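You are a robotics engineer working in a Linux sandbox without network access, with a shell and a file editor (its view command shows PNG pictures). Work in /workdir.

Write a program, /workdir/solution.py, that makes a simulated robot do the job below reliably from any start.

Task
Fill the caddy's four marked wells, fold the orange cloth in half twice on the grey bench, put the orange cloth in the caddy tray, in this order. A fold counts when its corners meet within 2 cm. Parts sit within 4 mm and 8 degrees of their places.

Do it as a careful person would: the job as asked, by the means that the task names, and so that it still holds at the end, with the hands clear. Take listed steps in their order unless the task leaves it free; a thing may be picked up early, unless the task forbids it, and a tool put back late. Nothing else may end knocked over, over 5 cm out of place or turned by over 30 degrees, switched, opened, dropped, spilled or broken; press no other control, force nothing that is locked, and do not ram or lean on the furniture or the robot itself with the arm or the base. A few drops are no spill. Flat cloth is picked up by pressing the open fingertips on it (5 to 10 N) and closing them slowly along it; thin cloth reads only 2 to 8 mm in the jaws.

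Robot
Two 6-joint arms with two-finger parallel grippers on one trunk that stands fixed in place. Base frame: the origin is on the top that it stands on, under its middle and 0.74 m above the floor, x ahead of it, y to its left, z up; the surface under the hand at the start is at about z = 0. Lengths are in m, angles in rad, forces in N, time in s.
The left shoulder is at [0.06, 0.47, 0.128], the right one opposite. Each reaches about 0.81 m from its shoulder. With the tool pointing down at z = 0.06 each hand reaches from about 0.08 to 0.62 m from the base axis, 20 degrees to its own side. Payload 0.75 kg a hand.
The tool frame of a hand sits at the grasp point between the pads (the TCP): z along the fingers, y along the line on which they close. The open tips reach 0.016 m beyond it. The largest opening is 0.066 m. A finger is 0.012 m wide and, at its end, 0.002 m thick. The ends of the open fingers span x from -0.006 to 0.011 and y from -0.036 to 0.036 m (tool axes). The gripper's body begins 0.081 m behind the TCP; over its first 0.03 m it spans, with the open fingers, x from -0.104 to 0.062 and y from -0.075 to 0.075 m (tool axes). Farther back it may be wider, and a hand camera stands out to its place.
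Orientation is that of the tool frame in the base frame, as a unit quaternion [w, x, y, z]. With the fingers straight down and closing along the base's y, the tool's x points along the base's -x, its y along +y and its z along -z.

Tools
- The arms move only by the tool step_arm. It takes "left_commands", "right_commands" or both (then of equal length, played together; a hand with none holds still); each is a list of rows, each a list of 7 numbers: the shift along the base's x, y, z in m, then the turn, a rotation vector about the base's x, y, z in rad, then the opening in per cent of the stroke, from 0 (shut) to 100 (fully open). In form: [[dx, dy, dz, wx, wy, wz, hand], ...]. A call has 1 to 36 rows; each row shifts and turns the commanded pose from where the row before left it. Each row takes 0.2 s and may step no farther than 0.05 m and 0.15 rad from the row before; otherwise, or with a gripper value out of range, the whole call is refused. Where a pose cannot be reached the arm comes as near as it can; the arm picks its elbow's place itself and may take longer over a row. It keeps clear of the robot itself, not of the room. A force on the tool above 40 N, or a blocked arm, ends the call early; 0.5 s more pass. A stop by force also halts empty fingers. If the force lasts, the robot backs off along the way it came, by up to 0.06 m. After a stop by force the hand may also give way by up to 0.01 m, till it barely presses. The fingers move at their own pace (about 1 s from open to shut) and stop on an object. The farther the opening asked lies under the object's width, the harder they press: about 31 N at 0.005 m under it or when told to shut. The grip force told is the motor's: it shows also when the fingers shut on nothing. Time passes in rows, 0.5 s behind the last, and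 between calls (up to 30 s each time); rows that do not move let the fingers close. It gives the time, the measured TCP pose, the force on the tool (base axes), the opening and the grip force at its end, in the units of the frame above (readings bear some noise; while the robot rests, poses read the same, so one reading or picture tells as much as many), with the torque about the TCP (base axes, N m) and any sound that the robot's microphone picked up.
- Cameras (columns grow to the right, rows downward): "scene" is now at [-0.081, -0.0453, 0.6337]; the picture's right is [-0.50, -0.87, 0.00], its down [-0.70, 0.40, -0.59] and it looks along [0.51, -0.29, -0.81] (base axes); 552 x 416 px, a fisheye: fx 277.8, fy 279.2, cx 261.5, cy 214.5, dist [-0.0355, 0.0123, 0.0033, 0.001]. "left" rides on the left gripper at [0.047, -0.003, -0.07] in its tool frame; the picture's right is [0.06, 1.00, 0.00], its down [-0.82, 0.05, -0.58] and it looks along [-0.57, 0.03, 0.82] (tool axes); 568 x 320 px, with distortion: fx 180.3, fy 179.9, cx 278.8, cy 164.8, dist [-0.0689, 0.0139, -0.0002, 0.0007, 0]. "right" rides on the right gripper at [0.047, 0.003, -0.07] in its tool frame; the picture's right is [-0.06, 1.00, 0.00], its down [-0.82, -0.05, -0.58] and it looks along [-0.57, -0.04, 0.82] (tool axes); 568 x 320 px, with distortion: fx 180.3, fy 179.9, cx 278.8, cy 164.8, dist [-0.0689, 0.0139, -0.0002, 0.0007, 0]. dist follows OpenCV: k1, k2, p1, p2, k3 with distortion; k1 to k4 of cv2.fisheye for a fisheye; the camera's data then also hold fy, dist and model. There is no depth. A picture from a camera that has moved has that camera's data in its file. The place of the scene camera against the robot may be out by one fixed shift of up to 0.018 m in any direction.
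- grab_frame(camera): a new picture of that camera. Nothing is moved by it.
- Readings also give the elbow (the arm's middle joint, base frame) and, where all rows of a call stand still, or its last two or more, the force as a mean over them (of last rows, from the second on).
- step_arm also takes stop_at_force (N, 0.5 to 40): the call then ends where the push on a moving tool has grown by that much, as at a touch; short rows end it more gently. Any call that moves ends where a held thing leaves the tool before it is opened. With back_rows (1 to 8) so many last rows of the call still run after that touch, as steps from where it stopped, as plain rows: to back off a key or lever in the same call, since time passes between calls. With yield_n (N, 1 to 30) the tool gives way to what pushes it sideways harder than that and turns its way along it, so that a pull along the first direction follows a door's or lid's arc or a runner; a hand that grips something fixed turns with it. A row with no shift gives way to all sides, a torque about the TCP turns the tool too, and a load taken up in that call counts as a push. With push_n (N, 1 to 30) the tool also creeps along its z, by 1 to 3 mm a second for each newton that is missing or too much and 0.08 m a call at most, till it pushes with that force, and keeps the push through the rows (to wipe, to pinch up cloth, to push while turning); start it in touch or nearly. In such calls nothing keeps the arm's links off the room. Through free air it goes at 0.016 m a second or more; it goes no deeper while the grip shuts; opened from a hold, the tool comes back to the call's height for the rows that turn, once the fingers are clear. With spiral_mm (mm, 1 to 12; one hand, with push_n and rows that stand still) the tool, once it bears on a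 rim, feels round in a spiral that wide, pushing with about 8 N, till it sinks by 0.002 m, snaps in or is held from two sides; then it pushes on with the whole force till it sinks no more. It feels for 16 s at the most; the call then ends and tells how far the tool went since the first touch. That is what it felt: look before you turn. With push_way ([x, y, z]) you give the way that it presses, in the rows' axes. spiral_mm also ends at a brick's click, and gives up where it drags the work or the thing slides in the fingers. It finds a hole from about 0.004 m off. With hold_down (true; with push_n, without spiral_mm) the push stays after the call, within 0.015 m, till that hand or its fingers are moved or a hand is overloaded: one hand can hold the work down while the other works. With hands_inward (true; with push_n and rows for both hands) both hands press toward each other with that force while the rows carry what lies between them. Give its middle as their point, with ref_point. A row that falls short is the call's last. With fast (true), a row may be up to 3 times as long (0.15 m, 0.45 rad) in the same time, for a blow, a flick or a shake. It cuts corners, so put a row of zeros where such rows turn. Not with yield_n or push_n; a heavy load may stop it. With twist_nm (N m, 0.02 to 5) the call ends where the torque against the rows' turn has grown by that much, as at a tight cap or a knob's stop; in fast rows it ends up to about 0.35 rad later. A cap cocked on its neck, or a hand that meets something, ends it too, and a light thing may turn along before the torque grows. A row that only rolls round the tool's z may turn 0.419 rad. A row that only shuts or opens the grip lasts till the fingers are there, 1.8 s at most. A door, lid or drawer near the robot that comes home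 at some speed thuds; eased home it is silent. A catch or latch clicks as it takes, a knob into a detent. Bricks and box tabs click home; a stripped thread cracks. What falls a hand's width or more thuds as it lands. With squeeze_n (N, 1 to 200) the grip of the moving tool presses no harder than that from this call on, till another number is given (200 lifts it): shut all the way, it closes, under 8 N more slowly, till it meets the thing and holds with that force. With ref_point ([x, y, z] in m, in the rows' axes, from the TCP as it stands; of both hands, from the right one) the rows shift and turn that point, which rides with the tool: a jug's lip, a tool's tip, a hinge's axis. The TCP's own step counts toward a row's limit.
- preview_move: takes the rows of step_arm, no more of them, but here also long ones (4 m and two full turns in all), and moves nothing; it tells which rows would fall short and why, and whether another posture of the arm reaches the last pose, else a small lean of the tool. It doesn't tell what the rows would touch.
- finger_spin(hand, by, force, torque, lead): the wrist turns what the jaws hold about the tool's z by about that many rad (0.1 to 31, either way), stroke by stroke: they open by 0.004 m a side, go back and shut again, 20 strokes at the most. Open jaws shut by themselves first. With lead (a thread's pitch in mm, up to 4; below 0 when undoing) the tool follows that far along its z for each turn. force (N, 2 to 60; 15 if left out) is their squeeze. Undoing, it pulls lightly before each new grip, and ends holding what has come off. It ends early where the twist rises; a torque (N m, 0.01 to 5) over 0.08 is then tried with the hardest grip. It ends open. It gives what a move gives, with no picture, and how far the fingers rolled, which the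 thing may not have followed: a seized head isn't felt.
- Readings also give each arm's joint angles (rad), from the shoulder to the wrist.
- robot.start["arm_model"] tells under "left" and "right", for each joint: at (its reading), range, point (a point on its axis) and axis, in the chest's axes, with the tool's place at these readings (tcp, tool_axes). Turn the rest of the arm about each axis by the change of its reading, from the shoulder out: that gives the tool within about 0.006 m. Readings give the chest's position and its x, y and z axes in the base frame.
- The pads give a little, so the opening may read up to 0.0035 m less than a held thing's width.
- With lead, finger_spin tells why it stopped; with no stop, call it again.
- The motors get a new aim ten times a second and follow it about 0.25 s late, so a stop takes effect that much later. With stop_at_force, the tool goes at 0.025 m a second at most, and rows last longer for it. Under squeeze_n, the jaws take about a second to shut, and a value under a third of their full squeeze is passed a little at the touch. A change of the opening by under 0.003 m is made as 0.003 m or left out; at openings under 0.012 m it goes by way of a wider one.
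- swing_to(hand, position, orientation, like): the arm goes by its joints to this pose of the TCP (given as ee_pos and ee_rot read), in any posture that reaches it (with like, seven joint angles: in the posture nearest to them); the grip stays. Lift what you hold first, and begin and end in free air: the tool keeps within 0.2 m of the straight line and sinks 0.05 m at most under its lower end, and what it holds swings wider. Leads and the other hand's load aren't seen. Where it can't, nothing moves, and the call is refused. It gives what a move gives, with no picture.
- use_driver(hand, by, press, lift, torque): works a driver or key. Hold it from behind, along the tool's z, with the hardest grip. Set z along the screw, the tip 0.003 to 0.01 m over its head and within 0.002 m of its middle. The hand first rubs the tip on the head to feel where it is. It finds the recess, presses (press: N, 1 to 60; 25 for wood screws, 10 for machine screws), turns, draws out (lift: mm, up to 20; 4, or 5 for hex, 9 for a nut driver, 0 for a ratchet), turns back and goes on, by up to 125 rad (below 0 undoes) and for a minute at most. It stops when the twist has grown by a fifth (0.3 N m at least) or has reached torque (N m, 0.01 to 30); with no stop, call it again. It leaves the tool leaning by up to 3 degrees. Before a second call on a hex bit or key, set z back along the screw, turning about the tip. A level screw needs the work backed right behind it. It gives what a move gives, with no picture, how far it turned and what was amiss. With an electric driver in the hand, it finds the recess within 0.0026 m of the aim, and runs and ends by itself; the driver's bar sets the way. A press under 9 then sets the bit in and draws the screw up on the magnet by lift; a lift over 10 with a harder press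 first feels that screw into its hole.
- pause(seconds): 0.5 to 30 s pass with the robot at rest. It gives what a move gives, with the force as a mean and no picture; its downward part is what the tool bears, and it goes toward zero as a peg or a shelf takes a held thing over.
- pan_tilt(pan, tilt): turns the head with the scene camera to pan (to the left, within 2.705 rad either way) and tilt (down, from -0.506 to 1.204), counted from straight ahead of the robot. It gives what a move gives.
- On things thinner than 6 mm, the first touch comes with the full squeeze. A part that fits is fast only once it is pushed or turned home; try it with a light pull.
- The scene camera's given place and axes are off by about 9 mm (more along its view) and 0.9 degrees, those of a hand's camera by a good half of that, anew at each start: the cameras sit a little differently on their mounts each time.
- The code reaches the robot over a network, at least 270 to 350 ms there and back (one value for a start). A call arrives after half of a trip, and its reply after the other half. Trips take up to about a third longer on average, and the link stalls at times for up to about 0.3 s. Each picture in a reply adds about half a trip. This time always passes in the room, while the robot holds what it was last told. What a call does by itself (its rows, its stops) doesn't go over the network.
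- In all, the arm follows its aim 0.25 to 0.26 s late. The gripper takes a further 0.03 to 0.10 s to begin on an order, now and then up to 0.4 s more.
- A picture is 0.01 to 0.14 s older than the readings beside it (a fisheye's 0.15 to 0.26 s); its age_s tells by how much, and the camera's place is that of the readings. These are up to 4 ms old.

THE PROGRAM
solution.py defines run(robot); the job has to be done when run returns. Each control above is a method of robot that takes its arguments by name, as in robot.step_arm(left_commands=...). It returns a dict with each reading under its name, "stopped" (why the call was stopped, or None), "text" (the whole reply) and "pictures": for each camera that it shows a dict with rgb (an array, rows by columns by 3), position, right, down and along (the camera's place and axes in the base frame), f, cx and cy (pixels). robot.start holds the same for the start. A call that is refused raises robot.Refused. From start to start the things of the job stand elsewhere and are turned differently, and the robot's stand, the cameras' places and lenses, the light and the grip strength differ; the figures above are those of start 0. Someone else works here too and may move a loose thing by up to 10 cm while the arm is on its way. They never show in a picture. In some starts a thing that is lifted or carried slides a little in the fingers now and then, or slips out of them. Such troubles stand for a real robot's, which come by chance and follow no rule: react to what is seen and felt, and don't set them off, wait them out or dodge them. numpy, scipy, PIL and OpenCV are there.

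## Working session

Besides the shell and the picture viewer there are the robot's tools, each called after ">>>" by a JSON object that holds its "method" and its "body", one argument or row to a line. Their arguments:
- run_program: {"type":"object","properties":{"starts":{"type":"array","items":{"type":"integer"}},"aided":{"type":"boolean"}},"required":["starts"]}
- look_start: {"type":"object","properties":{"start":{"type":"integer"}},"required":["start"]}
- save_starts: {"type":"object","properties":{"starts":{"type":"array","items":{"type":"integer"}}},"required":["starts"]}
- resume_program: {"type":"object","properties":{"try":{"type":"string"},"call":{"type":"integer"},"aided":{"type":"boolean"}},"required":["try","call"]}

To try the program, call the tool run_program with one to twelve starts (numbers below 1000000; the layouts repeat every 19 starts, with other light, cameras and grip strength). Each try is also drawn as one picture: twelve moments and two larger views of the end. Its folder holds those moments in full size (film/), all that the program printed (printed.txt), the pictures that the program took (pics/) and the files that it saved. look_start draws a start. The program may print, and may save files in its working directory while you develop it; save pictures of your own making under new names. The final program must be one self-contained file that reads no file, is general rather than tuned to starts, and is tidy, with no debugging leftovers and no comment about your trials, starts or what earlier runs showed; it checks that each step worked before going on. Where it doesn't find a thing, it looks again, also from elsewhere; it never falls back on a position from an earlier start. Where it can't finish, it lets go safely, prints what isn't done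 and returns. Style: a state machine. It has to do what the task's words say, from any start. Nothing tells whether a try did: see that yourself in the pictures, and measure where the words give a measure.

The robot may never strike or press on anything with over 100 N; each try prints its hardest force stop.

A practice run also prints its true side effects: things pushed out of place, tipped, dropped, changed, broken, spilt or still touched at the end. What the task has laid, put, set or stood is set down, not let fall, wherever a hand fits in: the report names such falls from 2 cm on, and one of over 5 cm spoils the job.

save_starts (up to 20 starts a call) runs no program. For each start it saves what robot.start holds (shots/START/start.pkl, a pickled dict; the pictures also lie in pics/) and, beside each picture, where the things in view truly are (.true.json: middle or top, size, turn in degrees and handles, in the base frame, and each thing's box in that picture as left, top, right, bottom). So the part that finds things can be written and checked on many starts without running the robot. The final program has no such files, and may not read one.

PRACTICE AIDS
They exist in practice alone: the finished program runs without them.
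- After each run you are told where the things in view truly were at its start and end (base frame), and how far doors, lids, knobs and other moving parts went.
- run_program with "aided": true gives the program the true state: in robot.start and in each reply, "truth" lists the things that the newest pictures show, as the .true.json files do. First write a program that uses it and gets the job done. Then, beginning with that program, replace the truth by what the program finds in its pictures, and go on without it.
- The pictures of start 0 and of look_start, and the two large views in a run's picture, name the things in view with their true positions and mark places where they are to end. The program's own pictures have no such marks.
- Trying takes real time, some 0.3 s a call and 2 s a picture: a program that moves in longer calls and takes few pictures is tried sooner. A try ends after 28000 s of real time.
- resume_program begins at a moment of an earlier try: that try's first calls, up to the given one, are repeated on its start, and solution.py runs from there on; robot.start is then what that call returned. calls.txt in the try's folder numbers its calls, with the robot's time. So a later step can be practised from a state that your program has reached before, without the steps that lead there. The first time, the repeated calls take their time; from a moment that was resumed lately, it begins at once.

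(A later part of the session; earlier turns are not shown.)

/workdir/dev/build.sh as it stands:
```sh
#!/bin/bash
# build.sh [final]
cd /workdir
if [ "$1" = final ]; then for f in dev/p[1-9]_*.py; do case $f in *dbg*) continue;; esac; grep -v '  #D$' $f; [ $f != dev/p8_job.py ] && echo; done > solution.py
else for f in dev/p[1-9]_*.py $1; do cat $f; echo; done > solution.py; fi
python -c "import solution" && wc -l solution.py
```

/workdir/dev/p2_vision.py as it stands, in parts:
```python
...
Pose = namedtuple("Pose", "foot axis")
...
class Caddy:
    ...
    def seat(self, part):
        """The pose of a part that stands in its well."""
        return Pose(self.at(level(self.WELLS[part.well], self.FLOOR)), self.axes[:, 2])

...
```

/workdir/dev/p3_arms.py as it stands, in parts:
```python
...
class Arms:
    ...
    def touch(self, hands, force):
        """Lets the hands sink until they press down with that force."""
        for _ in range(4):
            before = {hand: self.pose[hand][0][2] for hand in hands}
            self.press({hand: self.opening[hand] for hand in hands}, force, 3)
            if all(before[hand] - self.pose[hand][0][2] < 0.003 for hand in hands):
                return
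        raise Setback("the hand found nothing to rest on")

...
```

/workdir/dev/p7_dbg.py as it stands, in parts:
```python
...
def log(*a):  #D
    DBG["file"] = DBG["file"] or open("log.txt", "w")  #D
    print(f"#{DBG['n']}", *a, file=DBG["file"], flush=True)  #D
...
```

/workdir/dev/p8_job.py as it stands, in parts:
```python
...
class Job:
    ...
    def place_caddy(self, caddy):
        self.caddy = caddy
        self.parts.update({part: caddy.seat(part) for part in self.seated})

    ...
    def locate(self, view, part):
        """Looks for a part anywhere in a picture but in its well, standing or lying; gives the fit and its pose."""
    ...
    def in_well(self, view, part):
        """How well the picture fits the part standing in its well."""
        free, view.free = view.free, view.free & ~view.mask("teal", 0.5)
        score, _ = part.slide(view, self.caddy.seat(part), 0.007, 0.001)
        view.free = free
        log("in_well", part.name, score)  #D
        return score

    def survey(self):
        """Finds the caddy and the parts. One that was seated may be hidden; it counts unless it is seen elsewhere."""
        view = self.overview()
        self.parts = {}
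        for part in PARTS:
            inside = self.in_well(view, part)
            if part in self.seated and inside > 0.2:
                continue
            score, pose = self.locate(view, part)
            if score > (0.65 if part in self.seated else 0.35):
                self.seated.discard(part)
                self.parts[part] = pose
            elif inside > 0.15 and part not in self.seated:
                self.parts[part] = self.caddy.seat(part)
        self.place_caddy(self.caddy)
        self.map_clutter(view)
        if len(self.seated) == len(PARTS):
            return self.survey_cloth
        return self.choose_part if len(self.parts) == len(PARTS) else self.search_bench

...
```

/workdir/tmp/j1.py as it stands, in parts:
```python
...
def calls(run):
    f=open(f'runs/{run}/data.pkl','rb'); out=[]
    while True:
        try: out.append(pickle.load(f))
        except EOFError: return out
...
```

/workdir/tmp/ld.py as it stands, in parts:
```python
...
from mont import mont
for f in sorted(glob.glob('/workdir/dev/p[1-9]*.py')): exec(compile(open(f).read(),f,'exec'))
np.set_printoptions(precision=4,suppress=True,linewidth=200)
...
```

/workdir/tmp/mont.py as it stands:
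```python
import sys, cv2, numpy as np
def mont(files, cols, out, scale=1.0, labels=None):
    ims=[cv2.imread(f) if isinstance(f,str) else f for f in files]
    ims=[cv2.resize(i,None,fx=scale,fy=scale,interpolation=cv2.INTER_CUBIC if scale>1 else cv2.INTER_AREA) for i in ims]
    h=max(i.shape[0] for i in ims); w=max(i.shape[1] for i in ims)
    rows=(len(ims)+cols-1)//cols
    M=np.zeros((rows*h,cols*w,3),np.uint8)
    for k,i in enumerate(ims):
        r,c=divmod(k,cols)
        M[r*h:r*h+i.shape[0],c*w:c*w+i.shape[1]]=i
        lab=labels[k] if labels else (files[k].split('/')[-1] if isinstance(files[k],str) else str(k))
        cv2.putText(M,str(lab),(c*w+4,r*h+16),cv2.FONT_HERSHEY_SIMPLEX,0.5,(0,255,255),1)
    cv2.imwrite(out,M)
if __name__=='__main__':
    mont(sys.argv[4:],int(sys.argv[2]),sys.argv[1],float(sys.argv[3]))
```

```bash
cd /workdir; cat > tmp/ed.py <<'E'
class F:
    def __init__(s,n): s.f='/workdir/dev/'+[x for x in __import__('os').listdir('/workdir/dev') if x.startswith(n) and x.endswith('.py')][0]; s.s=open(s.f).read()
    def rep(s,a,b):
        assert s.s.count(a)==1,(a,s.s.count(a)); s.s=s.s.replace(a,b); open(s.f,'w').write(s.s); return s
    def between(s,a,b,new):
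        assert s.s.count(a)==1,(a,s.s.count(a)); i=s.s.index(a); j=s.s.index(b,i+1) if b else len(s.s); s.s=s.s[:i]+new+s.s[j:]; open(s.f,'w').write(s.s); return s
E
python3 - <<'E'
exec(open('/workdir/tmp/ed.py').read())
F('p8').between('            inside = self.in_well(view, part)','        self.place_caddy(self.caddy)','''            inside = self.in_well(view, part)
            score, pose = self.locate(view, part) if inside < 0.4 else (0.0, None)
            if score > (0.65 if part in self.seated else 0.35) and (
                    inside < 0.15 or np.linalg.norm(pose.foot - self.caddy.seat(part).foot) > 0.02):
                self.seated.discard(part)
                self.parts[part] = pose
            elif inside > 0.15:
                self.seated.add(part)
''')
F('p3').rep('''        for _ in range(4):
            before''','''        for _ in range(12):
            before''')
E
dev/build.sh
cat > tmp/s.sh <<'E'
#!/bin/bash
# summary of a run: s.sh prefix [regex]
for d in /workdir/runs/$1_start*; do echo "--- $(basename $d): $(grep -c . $d/calls.txt) calls, $(tail -1 $d/calls.txt | cut -d' ' -f2) s"; grep -E "${2:-SETBACK}" $d/log.txt | sed 's/np.float64//g; s/array//g; s/Pose(foot=//; s/, axis=/ /' | tr -s ' ' | cut -c1-${3:-110} | awk '{printf "%s | ", $0} END {print ""}'; grep -A8 Traceback $d/printed.txt | tail -5; done
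E
chmod +x tmp/s.sh
```

```text
1254 solution.py
```

>>> {"method": "run_program", "body": {
  "starts": [11,12,17,3,2,4,13,16],
  "aided": true
}}

```text
start 11: the program ran to its end; ended at 335 s after 186 calls; force stops 0; side effects: none; picture: runs/011_start11/film.png
truly, at the start (base frame, m): teal caddy middle [0.283, -0.191, 0.014], turned -82.0 degrees; small spray bottle middle [0.184, 0.095, 0.05], turned -57.0 degrees; lens brush middle [0.475, 0.086, 0.048], turned -14.0 degrees; swab tube middle [0.483, -0.113, 0.04], turned -50.0 degrees; air duster can middle [0.363, -0.024, 0.05], turned -63.0 degrees; orange cloth middle [0.363, 0.191, 0.02], its own corners [[0.298, 0.259, 0.015], [0.345, 0.192, 0.001], [0.309, 0.155, 0.001], [0.442, 0.245, 0.001]], 24% lying open; grey bench top [0.341, -0.025, 0.0], turned -90.0 degrees; caddy tray top [0.256, -0.195, 0.004], turned -82.0 degrees; white panel meter middle [0.326, -0.36, 0.021], turned -90.0 degrees; black panel meter middle [0.246, -0.36, 0.021], turned -90.0 degrees; grey panel meter middle [0.406, -0.36, 0.021], turned -90.0 degrees; black pointer knob middle [0.298, -0.438, 0.01], turned -90.0 degrees; red mushroom head middle [0.364, -0.438, 0.013], turned -90.0 degrees; yellow patch lead middle [0.325, 0.434, 0.003]; blue pointer knob middle [0.237, -0.438, 0.01], turned -90.0 degrees; purple patch lead middle [0.237, 0.434, 0.003]
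truly, at the end (base frame, m): teal caddy middle [0.277, -0.194, 0.014], turned -83.0 degrees; small spray bottle middle [0.366, -0.108, 0.054], turned -98.0 degrees; lens brush middle [0.37, -0.158, 0.052], turned -20.0 degrees; swab tube middle [0.378, -0.201, 0.044], turned -5.0 degrees; air duster can middle [0.383, -0.253, 0.054], turned -6.0 degrees; orange cloth middle [0.363, 0.191, 0.02], its own corners [[0.298, 0.259, 0.015], [0.345, 0.192, 0.001], [0.309, 0.155, 0.001], [0.442, 0.245, 0.001]], 24% lying open; grey bench top [0.341, -0.025, 0.0], turned -90.0 degrees; caddy tray top [0.25, -0.198, 0.004], turned -83.0 degrees; blue pointer knob middle [0.237, -0.438, 0.01], turned -90.0 degrees; black pointer knob middle [0.298, -0.438, 0.01], turned -90.0 degrees; black panel meter middle [0.246, -0.36, 0.021], turned -90.0 degrees; purple network plug middle [0.217, 0.57, 0.007], turned 0.0 degrees; purple network plug middle [0.259, 0.57, 0.007], turned 0.0 degrees; purple patch lead middle [0.237, 0.434, 0.003]; red mushroom head middle [0.364, -0.438, 0.013], turned -90.0 degrees; white panel meter middle [0.326, -0.36, 0.021], turned -90.0 degrees

start 12: the program ran to its end; ended at 406 s after 212 calls; force stops 0; side effects: none; picture: runs/011_start12/film.png
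truly, at the start (base frame, m): teal caddy middle [0.333, -0.15, 0.014], turned -88.0 degrees; small spray bottle middle [0.425, 0.03, 0.05], turned 118.0 degrees; lens brush middle [0.367, 0.043, 0.048], turned 144.0 degrees; swab tube middle [0.267, 0.153, 0.04], turned 179.0 degrees; air duster can middle [0.295, 0.084, 0.05], turned 105.0 degrees; orange cloth middle [0.363, 0.211, 0.019], its own corners [[0.293, 0.271, 0.013], [0.349, 0.213, 0.001], [0.311, 0.169, 0.011], [0.437, 0.275, 0.003]], 24% lying open; grey bench top [0.341, 0.025, 0.0], turned -90.0 degrees; caddy tray top [0.305, -0.151, 0.004], turned -88.0 degrees; black panel meter middle [0.246, -0.31, 0.021], turned -90.0 degrees; white panel meter middle [0.326, -0.31, 0.021], turned -90.0 degrees; grey panel meter middle [0.406, -0.31, 0.021], turned -90.0 degrees; yellow patch lead middle [0.325, 0.484, 0.003]; purple patch lead middle [0.237, 0.484, 0.003]; black pointer knob middle [0.298, -0.388, 0.01], turned -90.0 degrees; blue pointer knob middle [0.237, -0.388, 0.01], turned -90.0 degrees; red mushroom head middle [0.364, -0.388, 0.013], turned -90.0 degrees
truly, at the end (base frame, m): teal caddy middle [0.333, -0.15, 0.014], turned -88.0 degrees; small spray bottle middle [0.429, -0.072, 0.054], turned 87.0 degrees; lens brush middle [0.43, -0.123, 0.052], turned 166.0 degrees; swab tube middle [0.432, -0.168, 0.044], turned 138.0 degrees; air duster can middle [0.434, -0.22, 0.054], turned 115.0 degrees; orange cloth middle [0.363, 0.211, 0.019], its own corners [[0.293, 0.271, 0.013], [0.349, 0.213, 0.001], [0.311, 0.169, 0.011], [0.437, 0.275, 0.003]], 24% lying open; grey bench top [0.341, 0.025, 0.0], turned -90.0 degrees; caddy tray top [0.306, -0.151, 0.004], turned -88.0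 degrees; blue pointer knob middle [0.237, -0.388, 0.01], turned -90.0 degrees; purple patch lead middle [0.237, 0.484, 0.003]; black pointer knob middle [0.298, -0.388, 0.01], turned -90.0 degrees; red mushroom head middle [0.364, -0.388, 0.013], turned -90.0 degrees; yellow patch lead middle [0.325, 0.484, 0.003]; black panel meter middle [0.246, -0.31, 0.021], turned -90.0 degrees; purple network plug middle [0.217, 0.62, 0.007], turned 0.0 degrees; purple network plug middle [0.259, 0.62, 0.007], turned 0.0 degrees

start 17: the program ran to its end; ended at 778 s after 404 calls; force stops 0; side effects: kit duster is still touched; picture: runs/011_start17/film.png
truly, at the start (base frame, m): teal caddy middle [0.307, -0.144, 0.014], turned -79.0 degrees; small spray bottle middle [0.519, -0.038, 0.05], turned -24.0 degrees; lens brush middle [0.255, 0.113, 0.048], turned 115.0 degrees; swab tube middle [0.304, 0.053, 0.04], turned -46.0 degrees; air duster can middle [0.209, 0.048, 0.05], turned 170.0 degrees; orange cloth middle [0.393, 0.251, 0.02], its own corners [[0.309, 0.291, 0.01], [0.362, 0.243, 0.001], [0.367, 0.22, 0.011], [0.486, 0.321, 0.001]], 27% lying open; grey bench top [0.341, 0.025, 0.0], turned -90.0 degrees; caddy tray top [0.28, -0.149, 0.004], turned -79.0 degrees; white panel meter middle [0.326, -0.31, 0.021], turned -90.0 degrees; black panel meter middle [0.246, -0.31, 0.021], turned -90.0 degrees; grey panel meter middle [0.406, -0.31, 0.021], turned -90.0 degrees; red mushroom head middle [0.364, -0.388, 0.013], turned -90.0 degrees; black pointer knob middle [0.298, -0.388, 0.01], turned -90.0 degrees; yellow patch lead middle [0.326, 0.484, 0.003]; blue pointer knob middle [0.237, -0.388, 0.01], turned -90.0 degrees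; purple patch lead middle [0.238, 0.484, 0.003]
truly, at the end (base frame, m): teal caddy middle [0.307, -0.144, 0.014], turned -79.0 degrees; small spray bottle middle [0.39, -0.052, 0.054], turned -28.0 degrees; lens brush middle [0.398, -0.101, 0.052], turned 93.0 degrees; swab tube middle [0.408, -0.145, 0.044], turned -57.0 degrees; air duster can middle [0.427, -0.178, 0.148], turned 175.0 degrees; orange cloth middle [0.393, 0.251, 0.02], its own corners [[0.309, 0.291, 0.01], [0.362, 0.243, 0.001], [0.367, 0.22, 0.011], [0.486, 0.321, 0.001]], 27% lying open; grey bench top [0.341, 0.025, 0.0], turned -90.0 degrees; caddy tray top [0.28, -0.149, 0.004], turned -79.0 degrees; grey panel meter middle [0.406, -0.31, 0.021], turned -90.0 degrees; white panel meter middle [0.326, -0.31, 0.021], turned -90.0 degrees; purple patch lead middle [0.238, 0.484, 0.003]; red mushroom head middle [0.364, -0.388, 0.013], turned -90.0 degrees; black panel meter middle [0.246, -0.31, 0.021], turned -90.0 degrees; yellow stop collar middle [0.441, -0.393, 0.005], turned -90.0 degrees; purple network plug middle [0.217, 0.619, 0.007], turned 0.0 degrees; yellow patch lead middle [0.326, 0.484, 0.003]

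start 3: the program ran to its end; ended at 733 s after 393 calls; force stops 0; side effects: none; picture: runs/011_start3/film.png
truly, at the start (base frame, m): teal caddy middle [0.516, -0.179, 0.014], turned 108.0 degrees; small spray bottle middle [0.201, -0.143, 0.05], turned -166.0 degrees; lens brush middle [0.18, -0.049, 0.048], turned 2.0 degrees; swab tube middle [0.533, -0.012, 0.04], turned 11.0 degrees; air duster can middle [0.358, 0.005, 0.05], turned -92.0 degrees; orange cloth middle [0.323, 0.14, 0.02], its own corners [[0.249, 0.206, 0.016], [0.293, 0.138, 0.003], [0.28, 0.088, 0.001], [0.392, 0.219, 0.001]], 27% lying open; grey bench top [0.341, -0.025, 0.0], turned -90.0 degrees; caddy tray top [0.542, -0.171, 0.004], turned 108.0 degrees; grey panel meter middle [0.406, -0.36, 0.021], turned -90.0 degrees; white panel meter middle [0.326, -0.36, 0.021], turned -90.0 degrees; black panel meter middle [0.246, -0.36, 0.021], turned -90.0 degrees; red mushroom head middle [0.364, -0.438, 0.013], turned -90.0 degrees; black pointer knob middle [0.298, -0.438, 0.01], turned -90.0 degrees; yellow stop collar middle [0.441, -0.443, 0.005], turned -90.0 degrees; blue pointer knob middle [0.237, -0.438, 0.01], turned -90.0 degrees; yellow patch lead middle [0.325, 0.434, 0.003]
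truly, at the end (base frame, m): teal caddy middle [0.516, -0.179, 0.014], turned 108.0 degrees; small spray bottle middle [0.445, -0.279, 0.054], turned -168.0 degrees; lens brush middle [0.43, -0.232, 0.052], turned 16.0 degrees; swab tube middle [0.416, -0.188, 0.044], turned 55.0 degrees; air duster can middle [0.399, -0.138, 0.054], turned -155.0 degrees; orange cloth middle [0.323, 0.14, 0.02], its own corners [[0.249, 0.206, 0.016], [0.293, 0.138, 0.003], [0.28, 0.088, 0.001], [0.392, 0.219, 0.001]], 27% lying open; grey bench top [0.341, -0.025, 0.0], turned -90.0 degrees; caddy tray top [0.542, -0.171, 0.004], turned 108.0 degrees; blue pointer knob middle [0.237, -0.438, 0.01], turned -90.0 degrees; purple network plug middle [0.217, 0.57, 0.007], turned 0.0 degrees; black pointer knob middle [0.298, -0.438, 0.01], turned -90.0 degrees; purple network plug middle [0.259, 0.57, 0.007], turned 0.0 degrees; purple patch lead middle [0.237, 0.434, 0.003]; black panel meter middle [0.246, -0.36, 0.021], turned -90.0 degrees; yellow network plug middle [0.305, 0.57, 0.007], turned 0.0 degrees; red mushroom head middle [0.364, -0.438, 0.013], turned -90.0 degrees

start 2: the program ran to its end; ended at 301 s after 167 calls; force stops 0; side effects: none; picture: runs/011_start2/film.png
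truly, at the start (base frame, m): teal caddy middle [0.348, -0.215, 0.014], turned -91.0 degrees; small spray bottle middle [0.213, 0.121, 0.05], turned -128.0 degrees; lens brush middle [0.494, -0.028, 0.048], turned 159.0 degrees; swab tube middle [0.298, -0.034, 0.04], turned 46.0 degrees; air duster can middle [0.218, -0.021, 0.05], turned -30.0 degrees; orange cloth middle [0.363, 0.215, 0.019], its own corners [[0.291, 0.273, 0.012], [0.35, 0.22, 0.001], [0.323, 0.176, 0.025], [0.419, 0.305, 0.001]], 29% lying open; grey bench top [0.341, -0.025, 0.0], turned -90.0 degrees; caddy tray top [0.321, -0.214, 0.004], turned -91.0 degrees; white panel meter middle [0.326, -0.36, 0.021], turned -90.0 degrees; black panel meter middle [0.246, -0.36, 0.021], turned -90.0 degrees; grey panel meter middle [0.406, -0.36, 0.021], turned -90.0 degrees; yellow patch lead middle [0.325, 0.434, 0.003]; red mushroom head middle [0.364, -0.438, 0.013], turned -90.0 degrees; black pointer knob middle [0.298, -0.438, 0.01], turned -90.0 degrees; purple patch lead middle [0.237, 0.434, 0.003]; blue pointer knob middle [0.237, -0.438, 0.01], turned -90.0 degrees
truly, at the end (base frame, m): teal caddy middle [0.344, -0.217, 0.014], turned -92.0 degrees; small spray bottle middle [0.444, -0.145, 0.054], turned -137.0 degrees; lens brush middle [0.442, -0.196, 0.052], turned 154.0 degrees; swab tube middle [0.442, -0.24, 0.044], turned 26.0 degrees; air duster can middle [0.441, -0.292, 0.054], turned -42.0 degrees; orange cloth middle [0.363, 0.215, 0.019], its own corners [[0.291, 0.273, 0.012], [0.35, 0.22, 0.001], [0.323, 0.176, 0.025], [0.419, 0.305, 0.001]], 29% lying open; grey bench top [0.341, -0.025, 0.0], turned -90.0 degrees; caddy tray top [0.316, -0.216, 0.004], turned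 -92.0 degrees; blue pointer knob middle [0.237, -0.438, 0.01], turned -90.0 degrees; black pointer knob middle [0.298, -0.438, 0.01], turned -90.0 degrees; purple network plug middle [0.217, 0.57, 0.007], turned 0.0 degrees; purple patch lead middle [0.237, 0.434, 0.003]; purple network plug middle [0.259, 0.57, 0.007], turned 0.0 degrees; black panel meter middle [0.246, -0.36, 0.021], turned -90.0 degrees; yellow network plug middle [0.305, 0.57, 0.007], turned 0.0 degrees; red mushroom head middle [0.364, -0.438, 0.013], turned -90.0 degrees

start 4: the program ran to its end; ended at 278 s after 153 calls; force stops 0; side effects: none; picture: runs/011_start4/film.png
truly, at the start (base frame, m): teal caddy middle [0.451, -0.165, 0.014], turned -95.0 degrees; small spray bottle middle [0.354, 0.017, 0.05], turned -80.0 degrees; lens brush middle [0.122, 0.057, 0.048], turned -86.0 degrees; swab tube middle [0.27, -0.082, 0.04], turned 108.0 degrees; air duster can middle [0.193, -0.052, 0.05], turned -31.0 degrees; orange cloth middle [0.366, 0.173, 0.019], its own corners [[0.302, 0.259, 0.037], [0.348, 0.176, 0.001], [0.317, 0.125, 0.022], [0.415, 0.273, 0.001]], 30% lying open; grey bench top [0.341, -0.025, 0.0], turned -90.0 degrees; caddy tray top [0.423, -0.163, 0.004], turned -95.0 degrees; white panel meter middle [0.326, -0.36, 0.021], turned -90.0 degrees; black panel meter middle [0.246, -0.36, 0.021], turned -90.0 degrees; grey panel meter middle [0.406, -0.36, 0.021], turned -90.0 degrees; yellow patch lead middle [0.326, 0.434, 0.003]; red mushroom head middle [0.364, -0.438, 0.013], turned -90.0 degrees; black pointer knob middle [0.298, -0.438, 0.01], turned -90.0 degrees; purple patch lead middle [0.238, 0.434, 0.003]; blue pointer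 knob middle [0.237, -0.438, 0.01], turned -90.0 degrees
truly, at the end (base frame, m): teal caddy middle [0.451, -0.165, 0.014], turned -95.0 degrees; small spray bottle middle [0.555, -0.099, 0.054], turned -114.0 degrees; lens brush middle [0.551, -0.149, 0.052], turned -147.0 degrees; swab tube middle [0.548, -0.193, 0.044], turned 54.0 degrees; air duster can middle [0.542, -0.245, 0.054], turned -44.0 degrees; orange cloth middle [0.366, 0.173, 0.019], its own corners [[0.302, 0.259, 0.037], [0.348, 0.176, 0.001], [0.317, 0.125, 0.022], [0.415, 0.273, 0.001]], 30% lying open; grey bench top [0.341, -0.025, 0.0], turned -90.0 degrees; caddy tray top [0.424, -0.162, 0.004], turned -95.0 degrees; blue pointer knob middle [0.237, -0.438, 0.01], turned -90.0 degrees; purple network plug middle [0.217, 0.569, 0.007], turned 0.0 degrees; purple patch lead middle [0.238, 0.434, 0.003]; purple network plug middle [0.259, 0.569, 0.007], turned 0.0 degrees; black pointer knob middle [0.298, -0.438, 0.01], turned -90.0 degrees; black panel meter middle [0.246, -0.36, 0.021], turned -90.0 degrees; yellow network plug middle [0.305, 0.569, 0.007], turned 0.0 degrees; red mushroom head middle [0.364, -0.438, 0.013], turned -90.0 degrees

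start 13: the program ran to its end; ended at 263 s after 145 calls; force stops 0; side effects: none; picture: runs/011_start13/film.png
truly, at the start (base frame, m): teal caddy middle [0.327, -0.2, 0.014], turned -80.0 degrees; small spray bottle middle [0.532, -0.025, 0.05], turned 106.0 degrees; lens brush middle [0.347, -0.007, 0.048], turned 149.0 degrees; swab tube middle [0.129, 0.016, 0.04], turned 85.0 degrees; air duster can middle [0.246, 0.084, 0.05], turned -63.0 degrees; orange cloth middle [0.363, 0.21, 0.019], its own corners [[0.277, 0.269, 0.035], [0.343, 0.215, 0.001], [0.331, 0.155, 0.029], [0.383, 0.319, 0.001]], 29% lying open; grey bench top [0.341, -0.025, 0.0], turned -90.0 degrees; caddy tray top [0.3, -0.205, 0.004], turned -80.0 degrees; white panel meter middle [0.326, -0.36, 0.021], turned -90.0 degrees; grey panel meter middle [0.406, -0.36, 0.021], turned -90.0 degrees; black panel meter middle [0.246, -0.36, 0.021], turned -90.0 degrees; red mushroom head middle [0.364, -0.438, 0.013], turned -90.0 degrees; black pointer knob middle [0.298, -0.438, 0.01], turned -90.0 degrees; blue pointer knob middle [0.237, -0.438, 0.01], turned -90.0 degrees; yellow patch lead middle [0.326, 0.434, 0.003]; yellow stop collar middle [0.441, -0.443, 0.005], turned -90.0 degrees
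truly, at the end (base frame, m): teal caddy middle [0.32, -0.205, 0.014], turned -80.0 degrees; small spray bottle middle [0.405, -0.115, 0.054], turned 97.0 degrees; lens brush middle [0.412, -0.165, 0.052], turned -177.0 degrees; swab tube middle [0.421, -0.209, 0.044], turned 15.0 degrees; air duster can middle [0.429, -0.26, 0.054], turned -59.0 degrees; orange cloth middle [0.363, 0.21, 0.019], its own corners [[0.277, 0.269, 0.035], [0.343, 0.215, 0.001], [0.331, 0.155, 0.029], [0.383, 0.319, 0.001]], 29% lying open; grey bench top [0.341, -0.025, 0.0], turned -90.0 degrees; caddy tray top [0.293, -0.21, 0.004], turned -80.0 degrees; blue pointer knob middle [0.237, -0.438, 0.01], turned -90.0 degrees; black pointer knob middle [0.298, -0.438, 0.01], turned -90.0 degrees; purple network plug middle [0.217, 0.569, 0.007], turned 0.0 degrees; purple network plug middle [0.259, 0.569, 0.007], turned 0.0 degrees; black panel meter middle [0.246, -0.36, 0.021], turned -90.0 degrees; purple patch lead middle [0.238, 0.434, 0.003]; red mushroom head middle [0.364, -0.438, 0.013], turned -90.0 degrees; yellow network plug middle [0.305, 0.569, 0.007], turned 0.0 degrees

start 16: the program ran to its end; ended at 870 s after 406 calls; force stops 0; side effects: none; picture: runs/011_start16/film.png
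truly, at the start (base frame, m): teal caddy middle [0.321, -0.179, 0.014], turned -85.0 degrees; small spray bottle middle [0.227, 0.073, 0.05], turned 87.0 degrees; lens brush middle [0.358, -0.008, 0.048], turned -159.0 degrees; swab tube middle [0.427, -0.011, 0.04], turned 175.0 degrees; air duster can middle [0.141, -0.033, 0.05], turned -3.0 degrees; orange cloth middle [0.388, 0.184, 0.019], its own corners [[0.3, 0.239, 0.022], [0.367, 0.189, 0.001], [0.359, 0.126, 0.012], [0.447, 0.275, 0.001]], 29% lying open; grey bench top [0.341, -0.025, 0.0], turned -90.0 degrees; caddy tray top [0.294, -0.181, 0.004], turned -85.0 degrees; grey panel meter middle [0.406, -0.36, 0.021], turned -90.0 degrees; white panel meter middle [0.326, -0.36, 0.021], turned -90.0 degrees; black panel meter middle [0.246, -0.36, 0.021], turned -90.0 degrees; red mushroom head middle [0.364, -0.438, 0.013], turned -90.0 degrees; black pointer knob middle [0.298, -0.438, 0.01], turned -90.0 degrees; yellow stop collar middle [0.441, -0.443, 0.005], turned -90.0 degrees; blue pointer knob middle [0.237, -0.438, 0.01], turned -90.0 degrees; yellow patch lead middle [0.326, 0.434, 0.003]
truly, at the end (base frame, m): teal caddy middle [0.321, -0.179, 0.014], turned -85.0 degrees; small spray bottle middle [0.414, -0.096, 0.054], turned 38.0 degrees; lens brush middle [0.419, -0.147, 0.052], turned -130.0 degrees; swab tube middle [0.422, -0.191, 0.044], turned -128.0 degrees; air duster can middle [0.089, 0.015, 0.05], turned -10.0 degrees; orange cloth middle [0.388, 0.184, 0.019], its own corners [[0.3, 0.239, 0.022], [0.367, 0.189, 0.001], [0.359, 0.126, 0.012], [0.447, 0.275, 0.001]], 29% lying open; grey bench top [0.341, -0.025, 0.0], turned -90.0 degrees; caddy tray top [0.294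, -0.181, 0.004], turned -85.0 degrees; blue pointer knob middle [0.237, -0.438, 0.01], turned -90.0 degrees; purple network plug middle [0.217, 0.569, 0.007], turned 0.0 degrees; black pointer knob middle [0.298, -0.438, 0.01], turned -90.0 degrees; purple network plug middle [0.259, 0.569, 0.007], turned 0.0 degrees; purple patch lead middle [0.238, 0.434, 0.003]; black panel meter middle [0.246, -0.36, 0.021], turned -90.0 degrees; yellow network plug middle [0.305, 0.569, 0.007], turned 0.0 degrees; red mushroom head middle [0.364, -0.438, 0.013], turned -90.0 degrees
```

```bash
cd /workdir; tmp/s.sh 011 "SETBACK|OFFSET|plan" 62 | cut -c1-2600
```

```text
--- 011_start11: 186 calls, 334.8 s
#3 plan spray bottle 1.0535424322170244 right ([ 0.3983, -0.10 | #16 OFFSET [-3.6 -2. 32.3] [-0. -1.2] | #19 OFFSET [-0.4 -0.9 5.6] [ 1. -2.3] | #21 OFFSET [-0.1 -0.8 -9.7] [ 0.9 -2.4] | #27 plan lens brush 6.12 left ([ 0.26, -0.02, 0. ]) ([0., 0.,  | #48 plan lens brush 2.099657486239754 right ([ 0.4048, -0.1531 | #61 OFFSET [-1.5 -2.3 33.6] [ 1. -0.8] | #65 OFFSET [-1.3 -1.7 4.7] [ 2.2 -1.3] | #70 OFFSET [-0.2 1.3 6.5] [-1. -0.5] | #74 OFFSET [-1.2 -1.3 4.4] [-1.8 -0.2] | #79 OFFSET [-0.8 1.2 4.9] [-0.2 0.2] | #81 OFFSET [-9.8 4.3 -7.7] [ 9.9 -3.7] | #83 OFFSET [-7.7 0.6 16.1] [ 8. -1.6] | #88 OFFSET [-0.1 -0. 5.5] [-1.5 -0.5] | #90 OFFSET [-1.8 1.1 -2.4] [-5.2 0.1] | #92 OFFSET [10.3 -8.8 14.3] [-11.6 3.6] | #97 OFFSET [0.7 0.1 5.4] [ 0.3 -0.9] | #99 OFFSET [-8.1 3.7 -8.6] [ 9.7 -5.1] | #101 OFFSET [-6.1 0.1 14.4] [ 5.9 -1.6] | #106 OFFSET [ 0.9 -0.1 3.1] [-0.7 -1.2] | #108 OFFSET [-2.1 1.7 1.7] [-0.7 -2.2] | #110 OFFSET [ 6.8 -7.1 13.3] [-6. 1.9] | #114 OFFSET [ 1. -1.4 4.7] [-0.5 -0.4] | #117 OFFSET [-0.1 -0.6 3.7] [-0.7 0.8] | #119 OFFSET [-1.7 0.1 -8.6] [-0.6 0.3] | #125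 plan swab tube 1.9322494761216267 right ([ 0.4056, -0.203 | #139 OFFSET [ 0.7 -3. 35.6] [ 0.9 -0.3] | #143 OFFSET [-0.2 -1.4 6.7] [ 0.8 -0.4] | #147 OFFSET [ 0. -0.1 6.7] [ 0.9 -0.4] | #149 OFFSET [ 1.3 -0.9 -10.1] [0.2 0.2] | #155 plan air duster 0.8942403951348608 right ([ 0.4089, -0.25 | #171 OFFSET [ 0.1 -3.2 35.9] [0.8 0.8] | #175 OFFSET [-1.9 -0.6 5. ] [1. 0.1] | #178 OFFSET [-0.3 0.4 4.9] [1. 0.2] | #180 OFFSET [ -1.2 -0.2 -11.7] [0.8 0.3] | 
--- 011_start12: 212 calls, 406.1 s
#3 plan spray bottle 5.146475235959623 right ([ 0.4621, -0.054 | #16 OFFSET [-5.2 -1.8 18.5] [-2.2 -0.6] | #21 OFFSET [-1.4 -1.8 3.8] [ 1.2 -0.9] | #23 OFFSET [-0. -0.2 5.9] [ 1.1 -1.2] | #25 OFFSET [-0.4 -1.6 -9.8] [ 0.8 -1.2] | #31 plan lens brush 2.670974646055865 right ([ 0.4621, -0.1038 | #44 OFFSET [-5.3 -4.9 39.1] [ 0.5 -1.1] | #48 OFFSET [-5.5 -1.9 3.8] [ 2.5 -1.9] | #53 OFFSET [1.2 0.3 4. ] [-0. 0.2] | #56 OFFSET [0.2 0.4 4.4] [-0. 0.2] | #58 OFFSET [ -2.2 0.2 -10.1] [ 0.2 -0.2] | #64 plan swab tube 6.0 left ([ 0.16, -0.04, 0. ]) ([0., 0., 1. | #86 plan swab tube 1.7700550778554731 right ([ 0.4638, -0.1504 | #99 OFFSET [-2.3 -1.7 27.3] [-0.2 -1. ] | #103 OFFSET [-0.6 -1. 4.2] [ 0. -1.6] | #107 OFFSET [ 0.5 -0.5 5.6] [-0.1 -1.8] | #109 OFFSET [ 1.2 -1.2 -10.1] [-0.9 -1.6] | #115 plan air duster 0.6735083558123329 right ([ 0.4628, -0.19 | #128 SETBACK the wells cannot be made out | #139 plan air duster 0.8398536603857196 right ([ 0.4633, -0.20 | #150 SETBACK the wells cannot be made out | #162 plan air duster 0.8398536603857207 right ([ 0.4633, -0.20 | #173 SETBACK the wells cannot be made out | #185 plan air duster 0.8398536603857207 right ([ 0.4633, -0.20 | #198 OFFSET [-4.8 -6.7 31.2] [-0. -0.2] | #201 OFFSET [-2.2 -1. 5. ] [0.4 0.2] | #204 OFFSET [-0.3 -0.3 4.2] [ 0.2 -0. ] | #206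 OFFSET [ 1.4 -1.2 -11. ] [-3. 0.7] | 
--- 011_start13: 145 calls, 262.9 s
#3 plan spray bottle 1.435935263493331 right ([ 0.4025, -0.110 | #16 OFFSET [-2.8 -2.2 28.4] [0.4 0.1] | #20 OFFSET [ 0.4 -1.3 4.7] [ 1.5 -1.1] | #25 OFFSET [-1.2 0.9 5.4] [-0. 0.] | #29 OFFSET [-0.9 -0.8 6. ] [-0.2 0.1] | #31 OFFSET [ -0.6 -1.1 -10.3] [-0.4 0.7] | #37 plan lens brush 2.1295916586250523 right ([ 0.409 , -0.158 | #50 OFFSET [-4.8 1.2 36.1] [ 2.7 -2.1] | #55 OFFSET [-0.3 -0.3 3.9] [0. 0.] | #57 OFFSET [-7.1 1.7 -7.6] [-1.7 -1.6] | #59 OFFSET [-2. -0.7 11.9] [-7.1 2.3] | #64 OFFSET [ 1.4 -2.4 4.6] [ 0.1 -1.6] | #68 OFFSET [ 0.4 -2.2 1.6] [-0.6 -0.9] | #71 OFFSET [ 1.6 -0. 4.9] [-1. -1.] | #75 OFFSET [-1. 0. 5.8] [-0.9 -1.1] | #77 OFFSET [-2.6 -0. -8.9] [-0.8 -1.4] | #83 plan swab tube 2.1447692845859527 right ([ 0.4129, -0.2118 | #96 OFFSET [-3.7 -2.9 30.5] [-0.2 -0.5] | #100 OFFSET [-2.9 -0.9 3.1] [-0. -0.7] | #104 OFFSET [-2.3 -2.5 6.1] [-0.2 -0.5] | #108 OFFSET [1. 1.1 4.2] [-0.1 -0.7] | #112 OFFSET [-0.9 -0.9 2.5] [-0.2 -0.5] | #114 OFFSET [ 1.2 -1.3 -13.1] [-1. 0.] | #120 plan air duster 0.5693469820583101 right ([ 0.4207, -0.26 | #133 OFFSET [-3.8 -3.4 33.3] [ 0.7 -0.1] | #137 OFFSET [ 0.3 -0.1 4.8] [ 0.6 -0.3] | #139 OFFSET [ 0. -1.5 -11.6] [ 0.3 -0.3] | 
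--- 011_start16: 406 calls, 870.1 s
#3 plan spray bottle 1.0366876680495634 right ([ 0.4274, -0.09 | #16 OFFSET [-3.3 -1. 25.5] [-0.5 -1.3] | #20 OFFSET [-1.5 -1.1 2.2] [ 0.6 -2.3] | #25 OFFSET [ 0.9 -1.5 4.3] [ 0.2 -0.3] | #29 OFFSET [0.6 2.2 3.3] [ 0.1 -0.5] | #33 OFFSET [1. 1.3 7.2] [ 0. -0.9] | #37 OFFSET [-1.5 0.7 5.3] [-0. -0.7] | #39 OFFSET [ -0.6 -0.5 -11.7] [-0.4 -0.6] | #45 plan lens brush 2.1235167115061198 right ([ 0.4325, -0.151 | #61 OFFSET [-11.5 0.1 37.5] [ 6.7 -2.6] | #66 OFFSET [ 1.1 -1.9 4.7] [-3.9 0.2] | #71 OFFSET [-1.4 0.5 4.4] [-0.1 -0.5] | #75 OFFSET [-1.9 1.5 4.5] [-0. -0.8] | #79 OFFSET [ 1.7 -0.6 4.6] [-1.2 -0.3] | #83 OFFSET [-0.5 1.8 5.2] [-0.7 -0.8] | #88 OFFSET [ -1.1 0.7 -10.3] [-1.7 -1.7] | #94 plan swab tube 2.854853832399495 right ([ 0.4372, -0.197 , | #108 OFFSET [-12. -7.8 33.8] [-0.2 -0.7] | #113 OFFSET [-2.9 -2.7 4. ] [0.3 0. ] | #117 OFFSET [-0.7 0.6 4. ] [0.1 0. ] | #119 OFFSET [ 1.5 -1.2 -11.9] [-1.3 0.3] | #125 plan air duster 0.4200761870175383 right ([ 0.4389, -0.24 | #139 SETBACK the wells cannot be made out | #151 plan air duster 0.4200761870175383 right ([ 0.4389, -0.24 | #162 SETBACK the wells cannot be made out | #174 plan air duster 0.42679979707928145 right ([ 0.4419, -0.2 | #185 SETBACK the wells cannot be made out | #197 plan air duster 0.5634103883995784 right ([ 0.4419, -0.24 | #210 SETBACK the wells cannot be made out | #222 plan air duster 0.5609483221341843 right ([ 0.4419, -0.24 | #233 SETBACK the wells cannot be made out | #245 plan air duster 0.6655572253924013 right ([ 0.4389, -0.24 | #257 SETBACK the wells cannot be made out | #269 plan air duster 0.703130564334232 right ([ 0.4419, -0.245 | #282 SETBACK the wells cannot be made out | #297 plan air duster 5.047506645575348 right ([ 0.4389, -0.248 | #310 SETBACK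 the wells cannot be made out | #322 plan air duster 1.0844647404852619 right ([ 0.4389, -0.24 | #333 SETBACK the wells cannot be made out | #345 plan air duster 1.3004543356310407 right ([ 0.4389, -0.24 | #356 SETBACK the wells cannot be made out | #368 plan air duster 1.9831484534984107 right ([ 0.4419, -0.24 | #378 plan air duster 5.948857072189257 right ([ 0.4419, -0.245 | #391 SETBACK the wells cannot be made out | 
--- 011_start17: 404 calls, 777.8 s
#3 plan spray bottle 1.3962030321441325 right ([ 0.3968, -0.04 | #18 OFFSET [ 7.1 2. 27.6] [-0. 0.5] | #22 OFFSET [1. 0.8 6.4] [ 0.9 -1. ] | #26 OFFSET [-0.2 0.6 6.1] [ 1. -1.2] | #28 OFFSET [ 0.2 -0.7 -10.2] [ 0.5 -0.8] | #34 plan lens brush 6.078908396581792 left ([0.4 , 0.06, 0. ]) | #54 plan lens brush 9.78061188701285 left ([0.16, 0. , 0. ]) ( | #74 plan lens brush 2.1323795531732426 right ([ 0.4066, -0.092 | #88 OFFSET [ 0.8 1.9 30.8] [ 2.2 -1.3] | #93 OFFSET [-1.8 0.8 2.8] [ 1.4 -0.2] | #97 OFFSET [0.2 0. 4.4] [ 1.6 -0.1] | #99 OFFSET [ -2. -0.3 -10.8] [ 2. -0.4] | #105 plan swab tube 2.070456973893871 right ([ 0.4154, -0.1358 | #120 OFFSET [ 1.6 3.3 37.4] [ 1. -1.9] | #124 OFFSET [0.9 0.4 3.9] [ 0.1 -0. ] | #126 OFFSET [ 1.9 -0.5 -12. ] [-0.7 0.6] | #132 plan air duster 0.45493303827255055 right ([ 0.4287, -0.1 | #143 SETBACK the wells cannot be made out | #155 plan air duster 0.45493303827255055 right ([ 0.4287, -0.1 | #166 SETBACK the wells cannot be made out | #178 plan air duster 0.45493303827255055 right ([ 0.4287, -0.1 | #189 SETBACK the wells cannot be made out | #201 plan air duster 0.45493303827255055 right ([ 0.4287, -0.1 | #213 SETBACK the wells cannot be made out | #225 plan air duster 0.45493303827255055 right ([ 0.4287, -0.1 | #236 SETBACK the wells cannot be made out | #247 plan air duster 0.45493303827255055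 right ([ 0.4287, -0.1 | #259 SETBACK the wells cannot be made out | #271 plan air duster 0.45493303827255055 right ([ 0.4287, -0.1 | #284 SETBACK the wells cannot be made out | #296 plan air duster 0.45493303827255055 right ([ 0.4287, -0.1 | #309 SETBACK the wells cannot be made out | #320 plan air duster 0.45493303827255055 right ([ 0.4287, -0.1 | #333 SETBACK the wells cannot be made out | #344 plan air duster 0.45493303827255055 right ([ 0.4287, -0.1 | #357 SETBACK the wells cannot be made out | #369 plan air duster 0.45493303827255055 right ([ 0.4287, -0.1 | #380 SETBACK the wells cannot be made out | #391 plan air duster 0.45493303827255055 right ([ 0.4287, -0.1 | #404 SETBACK the wells cannot be made out | 
--- 011_start2: 167 calls, 300.7 s
#3 plan spray bottle 1.2196610990038568 right ([ 0.4613, -0.14 | #17 OFFSET [-2.7 -4.9 28.3] [0.2 0.5] | #21 OFFSET [-1.5 0.6 5.7] [ 0.8 -0.6] | #24 OFFSET [0.2 0.3 3.8] [ 0.5 -0.6] | #26 OFFSET [ 0.4 -0.5 -10.5] [ 0.1 -0.5] | #32 plan lens brush 2.4610194232841818 right ([ 0.4598, -0.197 | #47 OFFSET [-2.7 -3.6 38.6] [0.9 0.2] | #51 OFFSET [ 0.7 -1. 4. ] [0.2 0.9] | #54 OFFSET [ 1.2 -0.5 4.6] [-0.7 1.5] | #58 OFFSET [-1.2 -0.1 6. ] [-0.5 1.2] | #60 OFFSET [-2.8 0.9 -0.4] [-0. 1.4] | #62 OFFSET [ 0.5 -4.7 13.7] [-0.2 2.8] | #67 OFFSET [-8.6 8.2 6.1] [ 8.3 -8.5] | #72 OFFSET [ 5.8 -4.4 6. ] [-4. 4.1] | #77 OFFSET [ 7.2 -5. 3.2] [-6.9 5.3] | #82 OFFSET [-0.6 -1.8 4.2] [ 0.6 -0.2] | #86 OFFSET [-7.3 4.9 5.9] [ 8.6 -7.3] | #91 OFFSET [ 6.1 -5.8 -10.4] [-8.2 7.4] | #93 OFFSET [ 2.9 -3.4 12.2] [-6.6 6.2] | #98 OFFSET [-0.3 -3.3 2.9] [ 0.5 -0.4] | #101 OFFSET [-3.1 2.9 13.4] [ 7.9 -6.3] | #106 OFFSET [-1.5 0.8 -4.1] [-3.4 2.2] | #111 OFFSET [-1.1 -0.4 3.5] [-1.5 1.1] | #113 OFFSET [ -1.1 -0.2 -13.3] [-1.7 1.4] | #119 plan swab tube 2.0485924120359926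 right ([ 0.4508, -0.245 | #132 OFFSET [-2.9 -0.2 30.6] [ 0.6 -0.1] | #135 OFFSET [-0.3 0.6 5.3] [ 0.6 -0.3] | #137 OFFSET [ 0.5 -0. -11.4] [0.1 0.2] | #143 plan air duster 0.5075841107016426 right ([ 0.4503, -0.29 | #156 OFFSET [-2.3 -4.1 30.2] [0.7 0.3] | #159 OFFSET [-0.3 0.6 4.1] [0.7 0.2] | #161 OFFSET [ -0.2 -0.1 -11.1] [0.5 0.4] | 
--- 011_start3: 393 calls, 732.3 s
#3 plan air duster 0.3570562930473318 right ([ 0.3977, -0.1487 | #17 OFFSET [ 1.5 2.6 23.2] [ 1.1 -0.4] | #21 OFFSET [0. 0.8 3.8] [0.4 1.1] | #23 OFFSET [ 0.8 1.9 -11. ] [0.4 1.2] | #29 plan swab tube 2.252084722367507 right ([ 0.4122, -0.2001, | #44 OFFSET [ 5.5 9.4 26.1] [1.6 0.3] | #49 OFFSET [1.5 0.6 2.8] [0.1 0.3] | #52 OFFSET [-0. -1.2 3.3] [0.2 0.7] | #54 OFFSET [-2.6 0. -9.9] [1.7 0.1] | #60 plan lens brush 2.4004163578584388 right ([ 0.4238, -0.247 | #73 OFFSET [ 5.1 1.9 29.9] [-0.2 -0.1] | #77 OFFSET [10.7 -4.8 4.8] [-8.8 4.5] | #82 OFFSET [-11.6 3.9 4.7] [10. -5.2] | #86 OFFSET [0.6 2.8 3.6] [-0.5 0.1] | #90 OFFSET [-2.2 -0.1 3.6] [-0.5 -0. ] | #94 OFFSET [-1.2 -1.3 2.8] [-1. 0.2] | #96 OFFSET [ 1. -0.7 -12.4] [-1.2 0.6] | #102 plan spray bottle 1.4413270758461463 right ([ 0.4433, -0. | #116 SETBACK the wells cannot be made out | #128 plan spray bottle 1.4413270758461463 right ([ 0.4433, -0. | #140 SETBACK the wells cannot be made out | #153 plan spray bottle 1.4413270758461463 right ([ 0.4433, -0. | #162 SETBACK stopped in row 4 (right hand): the held thing lef | #172 plan spray bottle 1.392229651183818 right ([ 0.4373, -0.2 | #184 SETBACK the wells cannot be made out | #197 plan spray bottle 1.392229651183824 right ([ 0.4373, -0.2 | #209 SETBACK the wells cannot be made out | #222 plan spray bottle 1.4413270758461467 right ([ 0.4433, -0. | #234 SETBACK the wells cannot be made out | #246 plan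 spray bottle 1.4413270758461463 right ([ 0.4433, -0. | #257 SETBACK the caddy is not under the hand | #269 plan spray bottle 1.4413270758461463 right ([ 0.4433, -0. | #280 SETBACK the wells cannot be made out | #292 plan spray bottle 1.4413270758461463 right ([ 0.4433, -0. | #306 SETBACK the caddy is not under the hand | #318 plan spray bottle 1.4413270758461463 right ([ 0.4433, -0. | #329 SETBACK the wells cannot be made out | #342 plan spray bottle 1.4413270758461463 right ([ 0.4433, -0. | #353 SETBACK the wells cannot be made out | #365 plan spray bottle 1.392229651183824 right ([ 0.4373, -0.2 | #378 OFFSET [ 5.3 2.1 28.3] [0.5 0.1] | #381 OFFSET [1.2 0.3 5.9] [0.4 0.2] | #385 OFFSET [0.8 0.7 4.5] [0.4 0.2] | #387 OFFSET [ 0.4 0.3 -11.4] [0.8 0.4] | 
--- 011_start4: 153 calls, 277.6 s
#3 plan spray bottle 1.2726178605858565 right ([ 0.5808, -0.10 | #18 OFFSET [-2.5 -3.2 29.5] [ 0.4 -0. ] | #22 OFFSET [-0. 0.3 2.7] [ 0.8 -0.2] | #24 OFFSET [ -0.2 -0.9 -12.2] [0.9 0.5] | #30 plan lens brush 2.457331168428431 right ([ 0.5768, -0.1558 | #46 OFFSET [-1.7 -4.4 28.1] [-0.2 0.3] | #50 OFFSET [-9.2 7.5 5. ] [ 6.3 -5.2] | #55 OFFSET [ 4.6 -3. 7.2] [-3.7 3.2] | #60 OFFSET [ 1.1 -0.1 3.2] [-0.6 1. ] | #62 OFFSET [-1.5 2.2 -2.1] [-1.6 1.1] | #64 OFFSET [ 6.6 -7.2 14.1] [-4.8 4.5] | #69 OFFSET [ 8.3 -5.2 4.8] [-6.7 3.5] | #74 OFFSET [-8.4 6.7 6.5] [ 7. -5.2] | #78 OFFSET [-8.2 7.2 4.6] [ 6.3 -4.8] | #83 OFFSET [ 2.3 -0.4 5.6] [-1. 0.7] | #87 OFFSET [ 6.2 -4.6 6.7] [-4.9 4.4] | #92 OFFSET [-2.4 1.5 -7.5] [-0.5 -0. ] | #98 plan swab tube 2.0523913656930204 right ([ 0.5728, -0.2001 | #113 OFFSET [-1.6 -1.5 21.3] [-0.3 0.3] | #116 OFFSET [-0.3 0.4 4.4] [ 0. -0.4] | #118 OFFSET [ 0.9 0. -11. ] [-0.5 -0.1] | #124 plan air duster 0.4236432209202917 right ([ 0.5697, -0.25 | #137 OFFSET [-0.2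 -1.3 19.6] [-0.1 1. ] | #141 OFFSET [-1.4 -0.7 4.4] [ 0.6 -0.5] | #145 OFFSET [0.2 0.3 4.3] [ 0.7 -0.5] | #147 OFFSET [ 0. -0.3 -11.8] [ 0.6 -0.5] | 
```

```bash
cd /workdir; grep -h "^#128 \|^#139 " runs/011_start12/log.txt runs/011_start16/log.txt| cut -c1-150;  python3 tmp/mont.py tmp/a.png 3 0.6 runs/011_start12/d0128.jpg runs/011_start16/d0139.jpg runs/011_start17/d0143.jpg runs/011_start3/d0116.jpg runs/011_start4/d0050.jpg runs/011_start4/d0055.jpg
```

```text
#128 see_held 0.81 [31.3  2.7 52.4] -> [31.4  2.5 52.4] [-27.   -3.1 -50.4]
#128 see_caddy 21 [ 0.4336 -0.2189  0.0303] [ 0. -0.]
#128 SETBACK the wells cannot be made out
#128 == STATE recover 232.2 air duster
#139 overview caddy 0.7194011767936211
#139 in_well spray bottle 0.7857070089633413
#139 in_well lens brush 0.29876061284102806
#139 lying (np.float64(0.10163201388894905), Pose(foot=array([0.4908, 0.2843, 0.0115]), axis=array([-0.9239, -0.3827,  0.    ])))
#139 locate lens brush 0.09203031537060714 Pose(foot=array([ 0.3608,  0.2242, -0.    ]), axis=array([0., 0., 1.]))
#139 in_well swab tube 1.0078512912308244
#139 in_well air duster 0.0435356754124668
#139 lying (np.float64(0.49151978811753505), Pose(foot=array([0.2771, 0.0921, 0.0182]), axis=array([0.9239, 0.3827, 0.    ])))
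#139 locate air duster 0.8612566987192501 Pose(foot=array([0.3202, 0.1124, 0.    ]), axis=array([0., 0., 1.]))
#139 == STATE choose_part 255.6 air duster
#139 plan air duster 0.8398536603857196 right Pose(foot=array([ 0.4633, -0.2023,  0.004 ]), axis=array([0., 0., 1.]))
#139 == STATE approach_part 255.6 air duster
#128    move right [ 0.1334 -0.0321  0.1004] lag [0.8 2.5 7.6] [ 0.8 -0.1  0. ] F [0.9, 1.8, 3.0] 0.0661 0.1
#139 see_held 0.81 [21.6  3.8 57.7] -> [21.6  3.9 57.7] [-16.   -4.5 -54.8]
#139 caddy search 0.3839388646651196
#139 see_caddy 16 [ 0.4162 -0.233   0.0289] [ 0.  -0.2]
#139 SETBACK the wells cannot be made out
#139 == STATE recover 255.2 air duster
```

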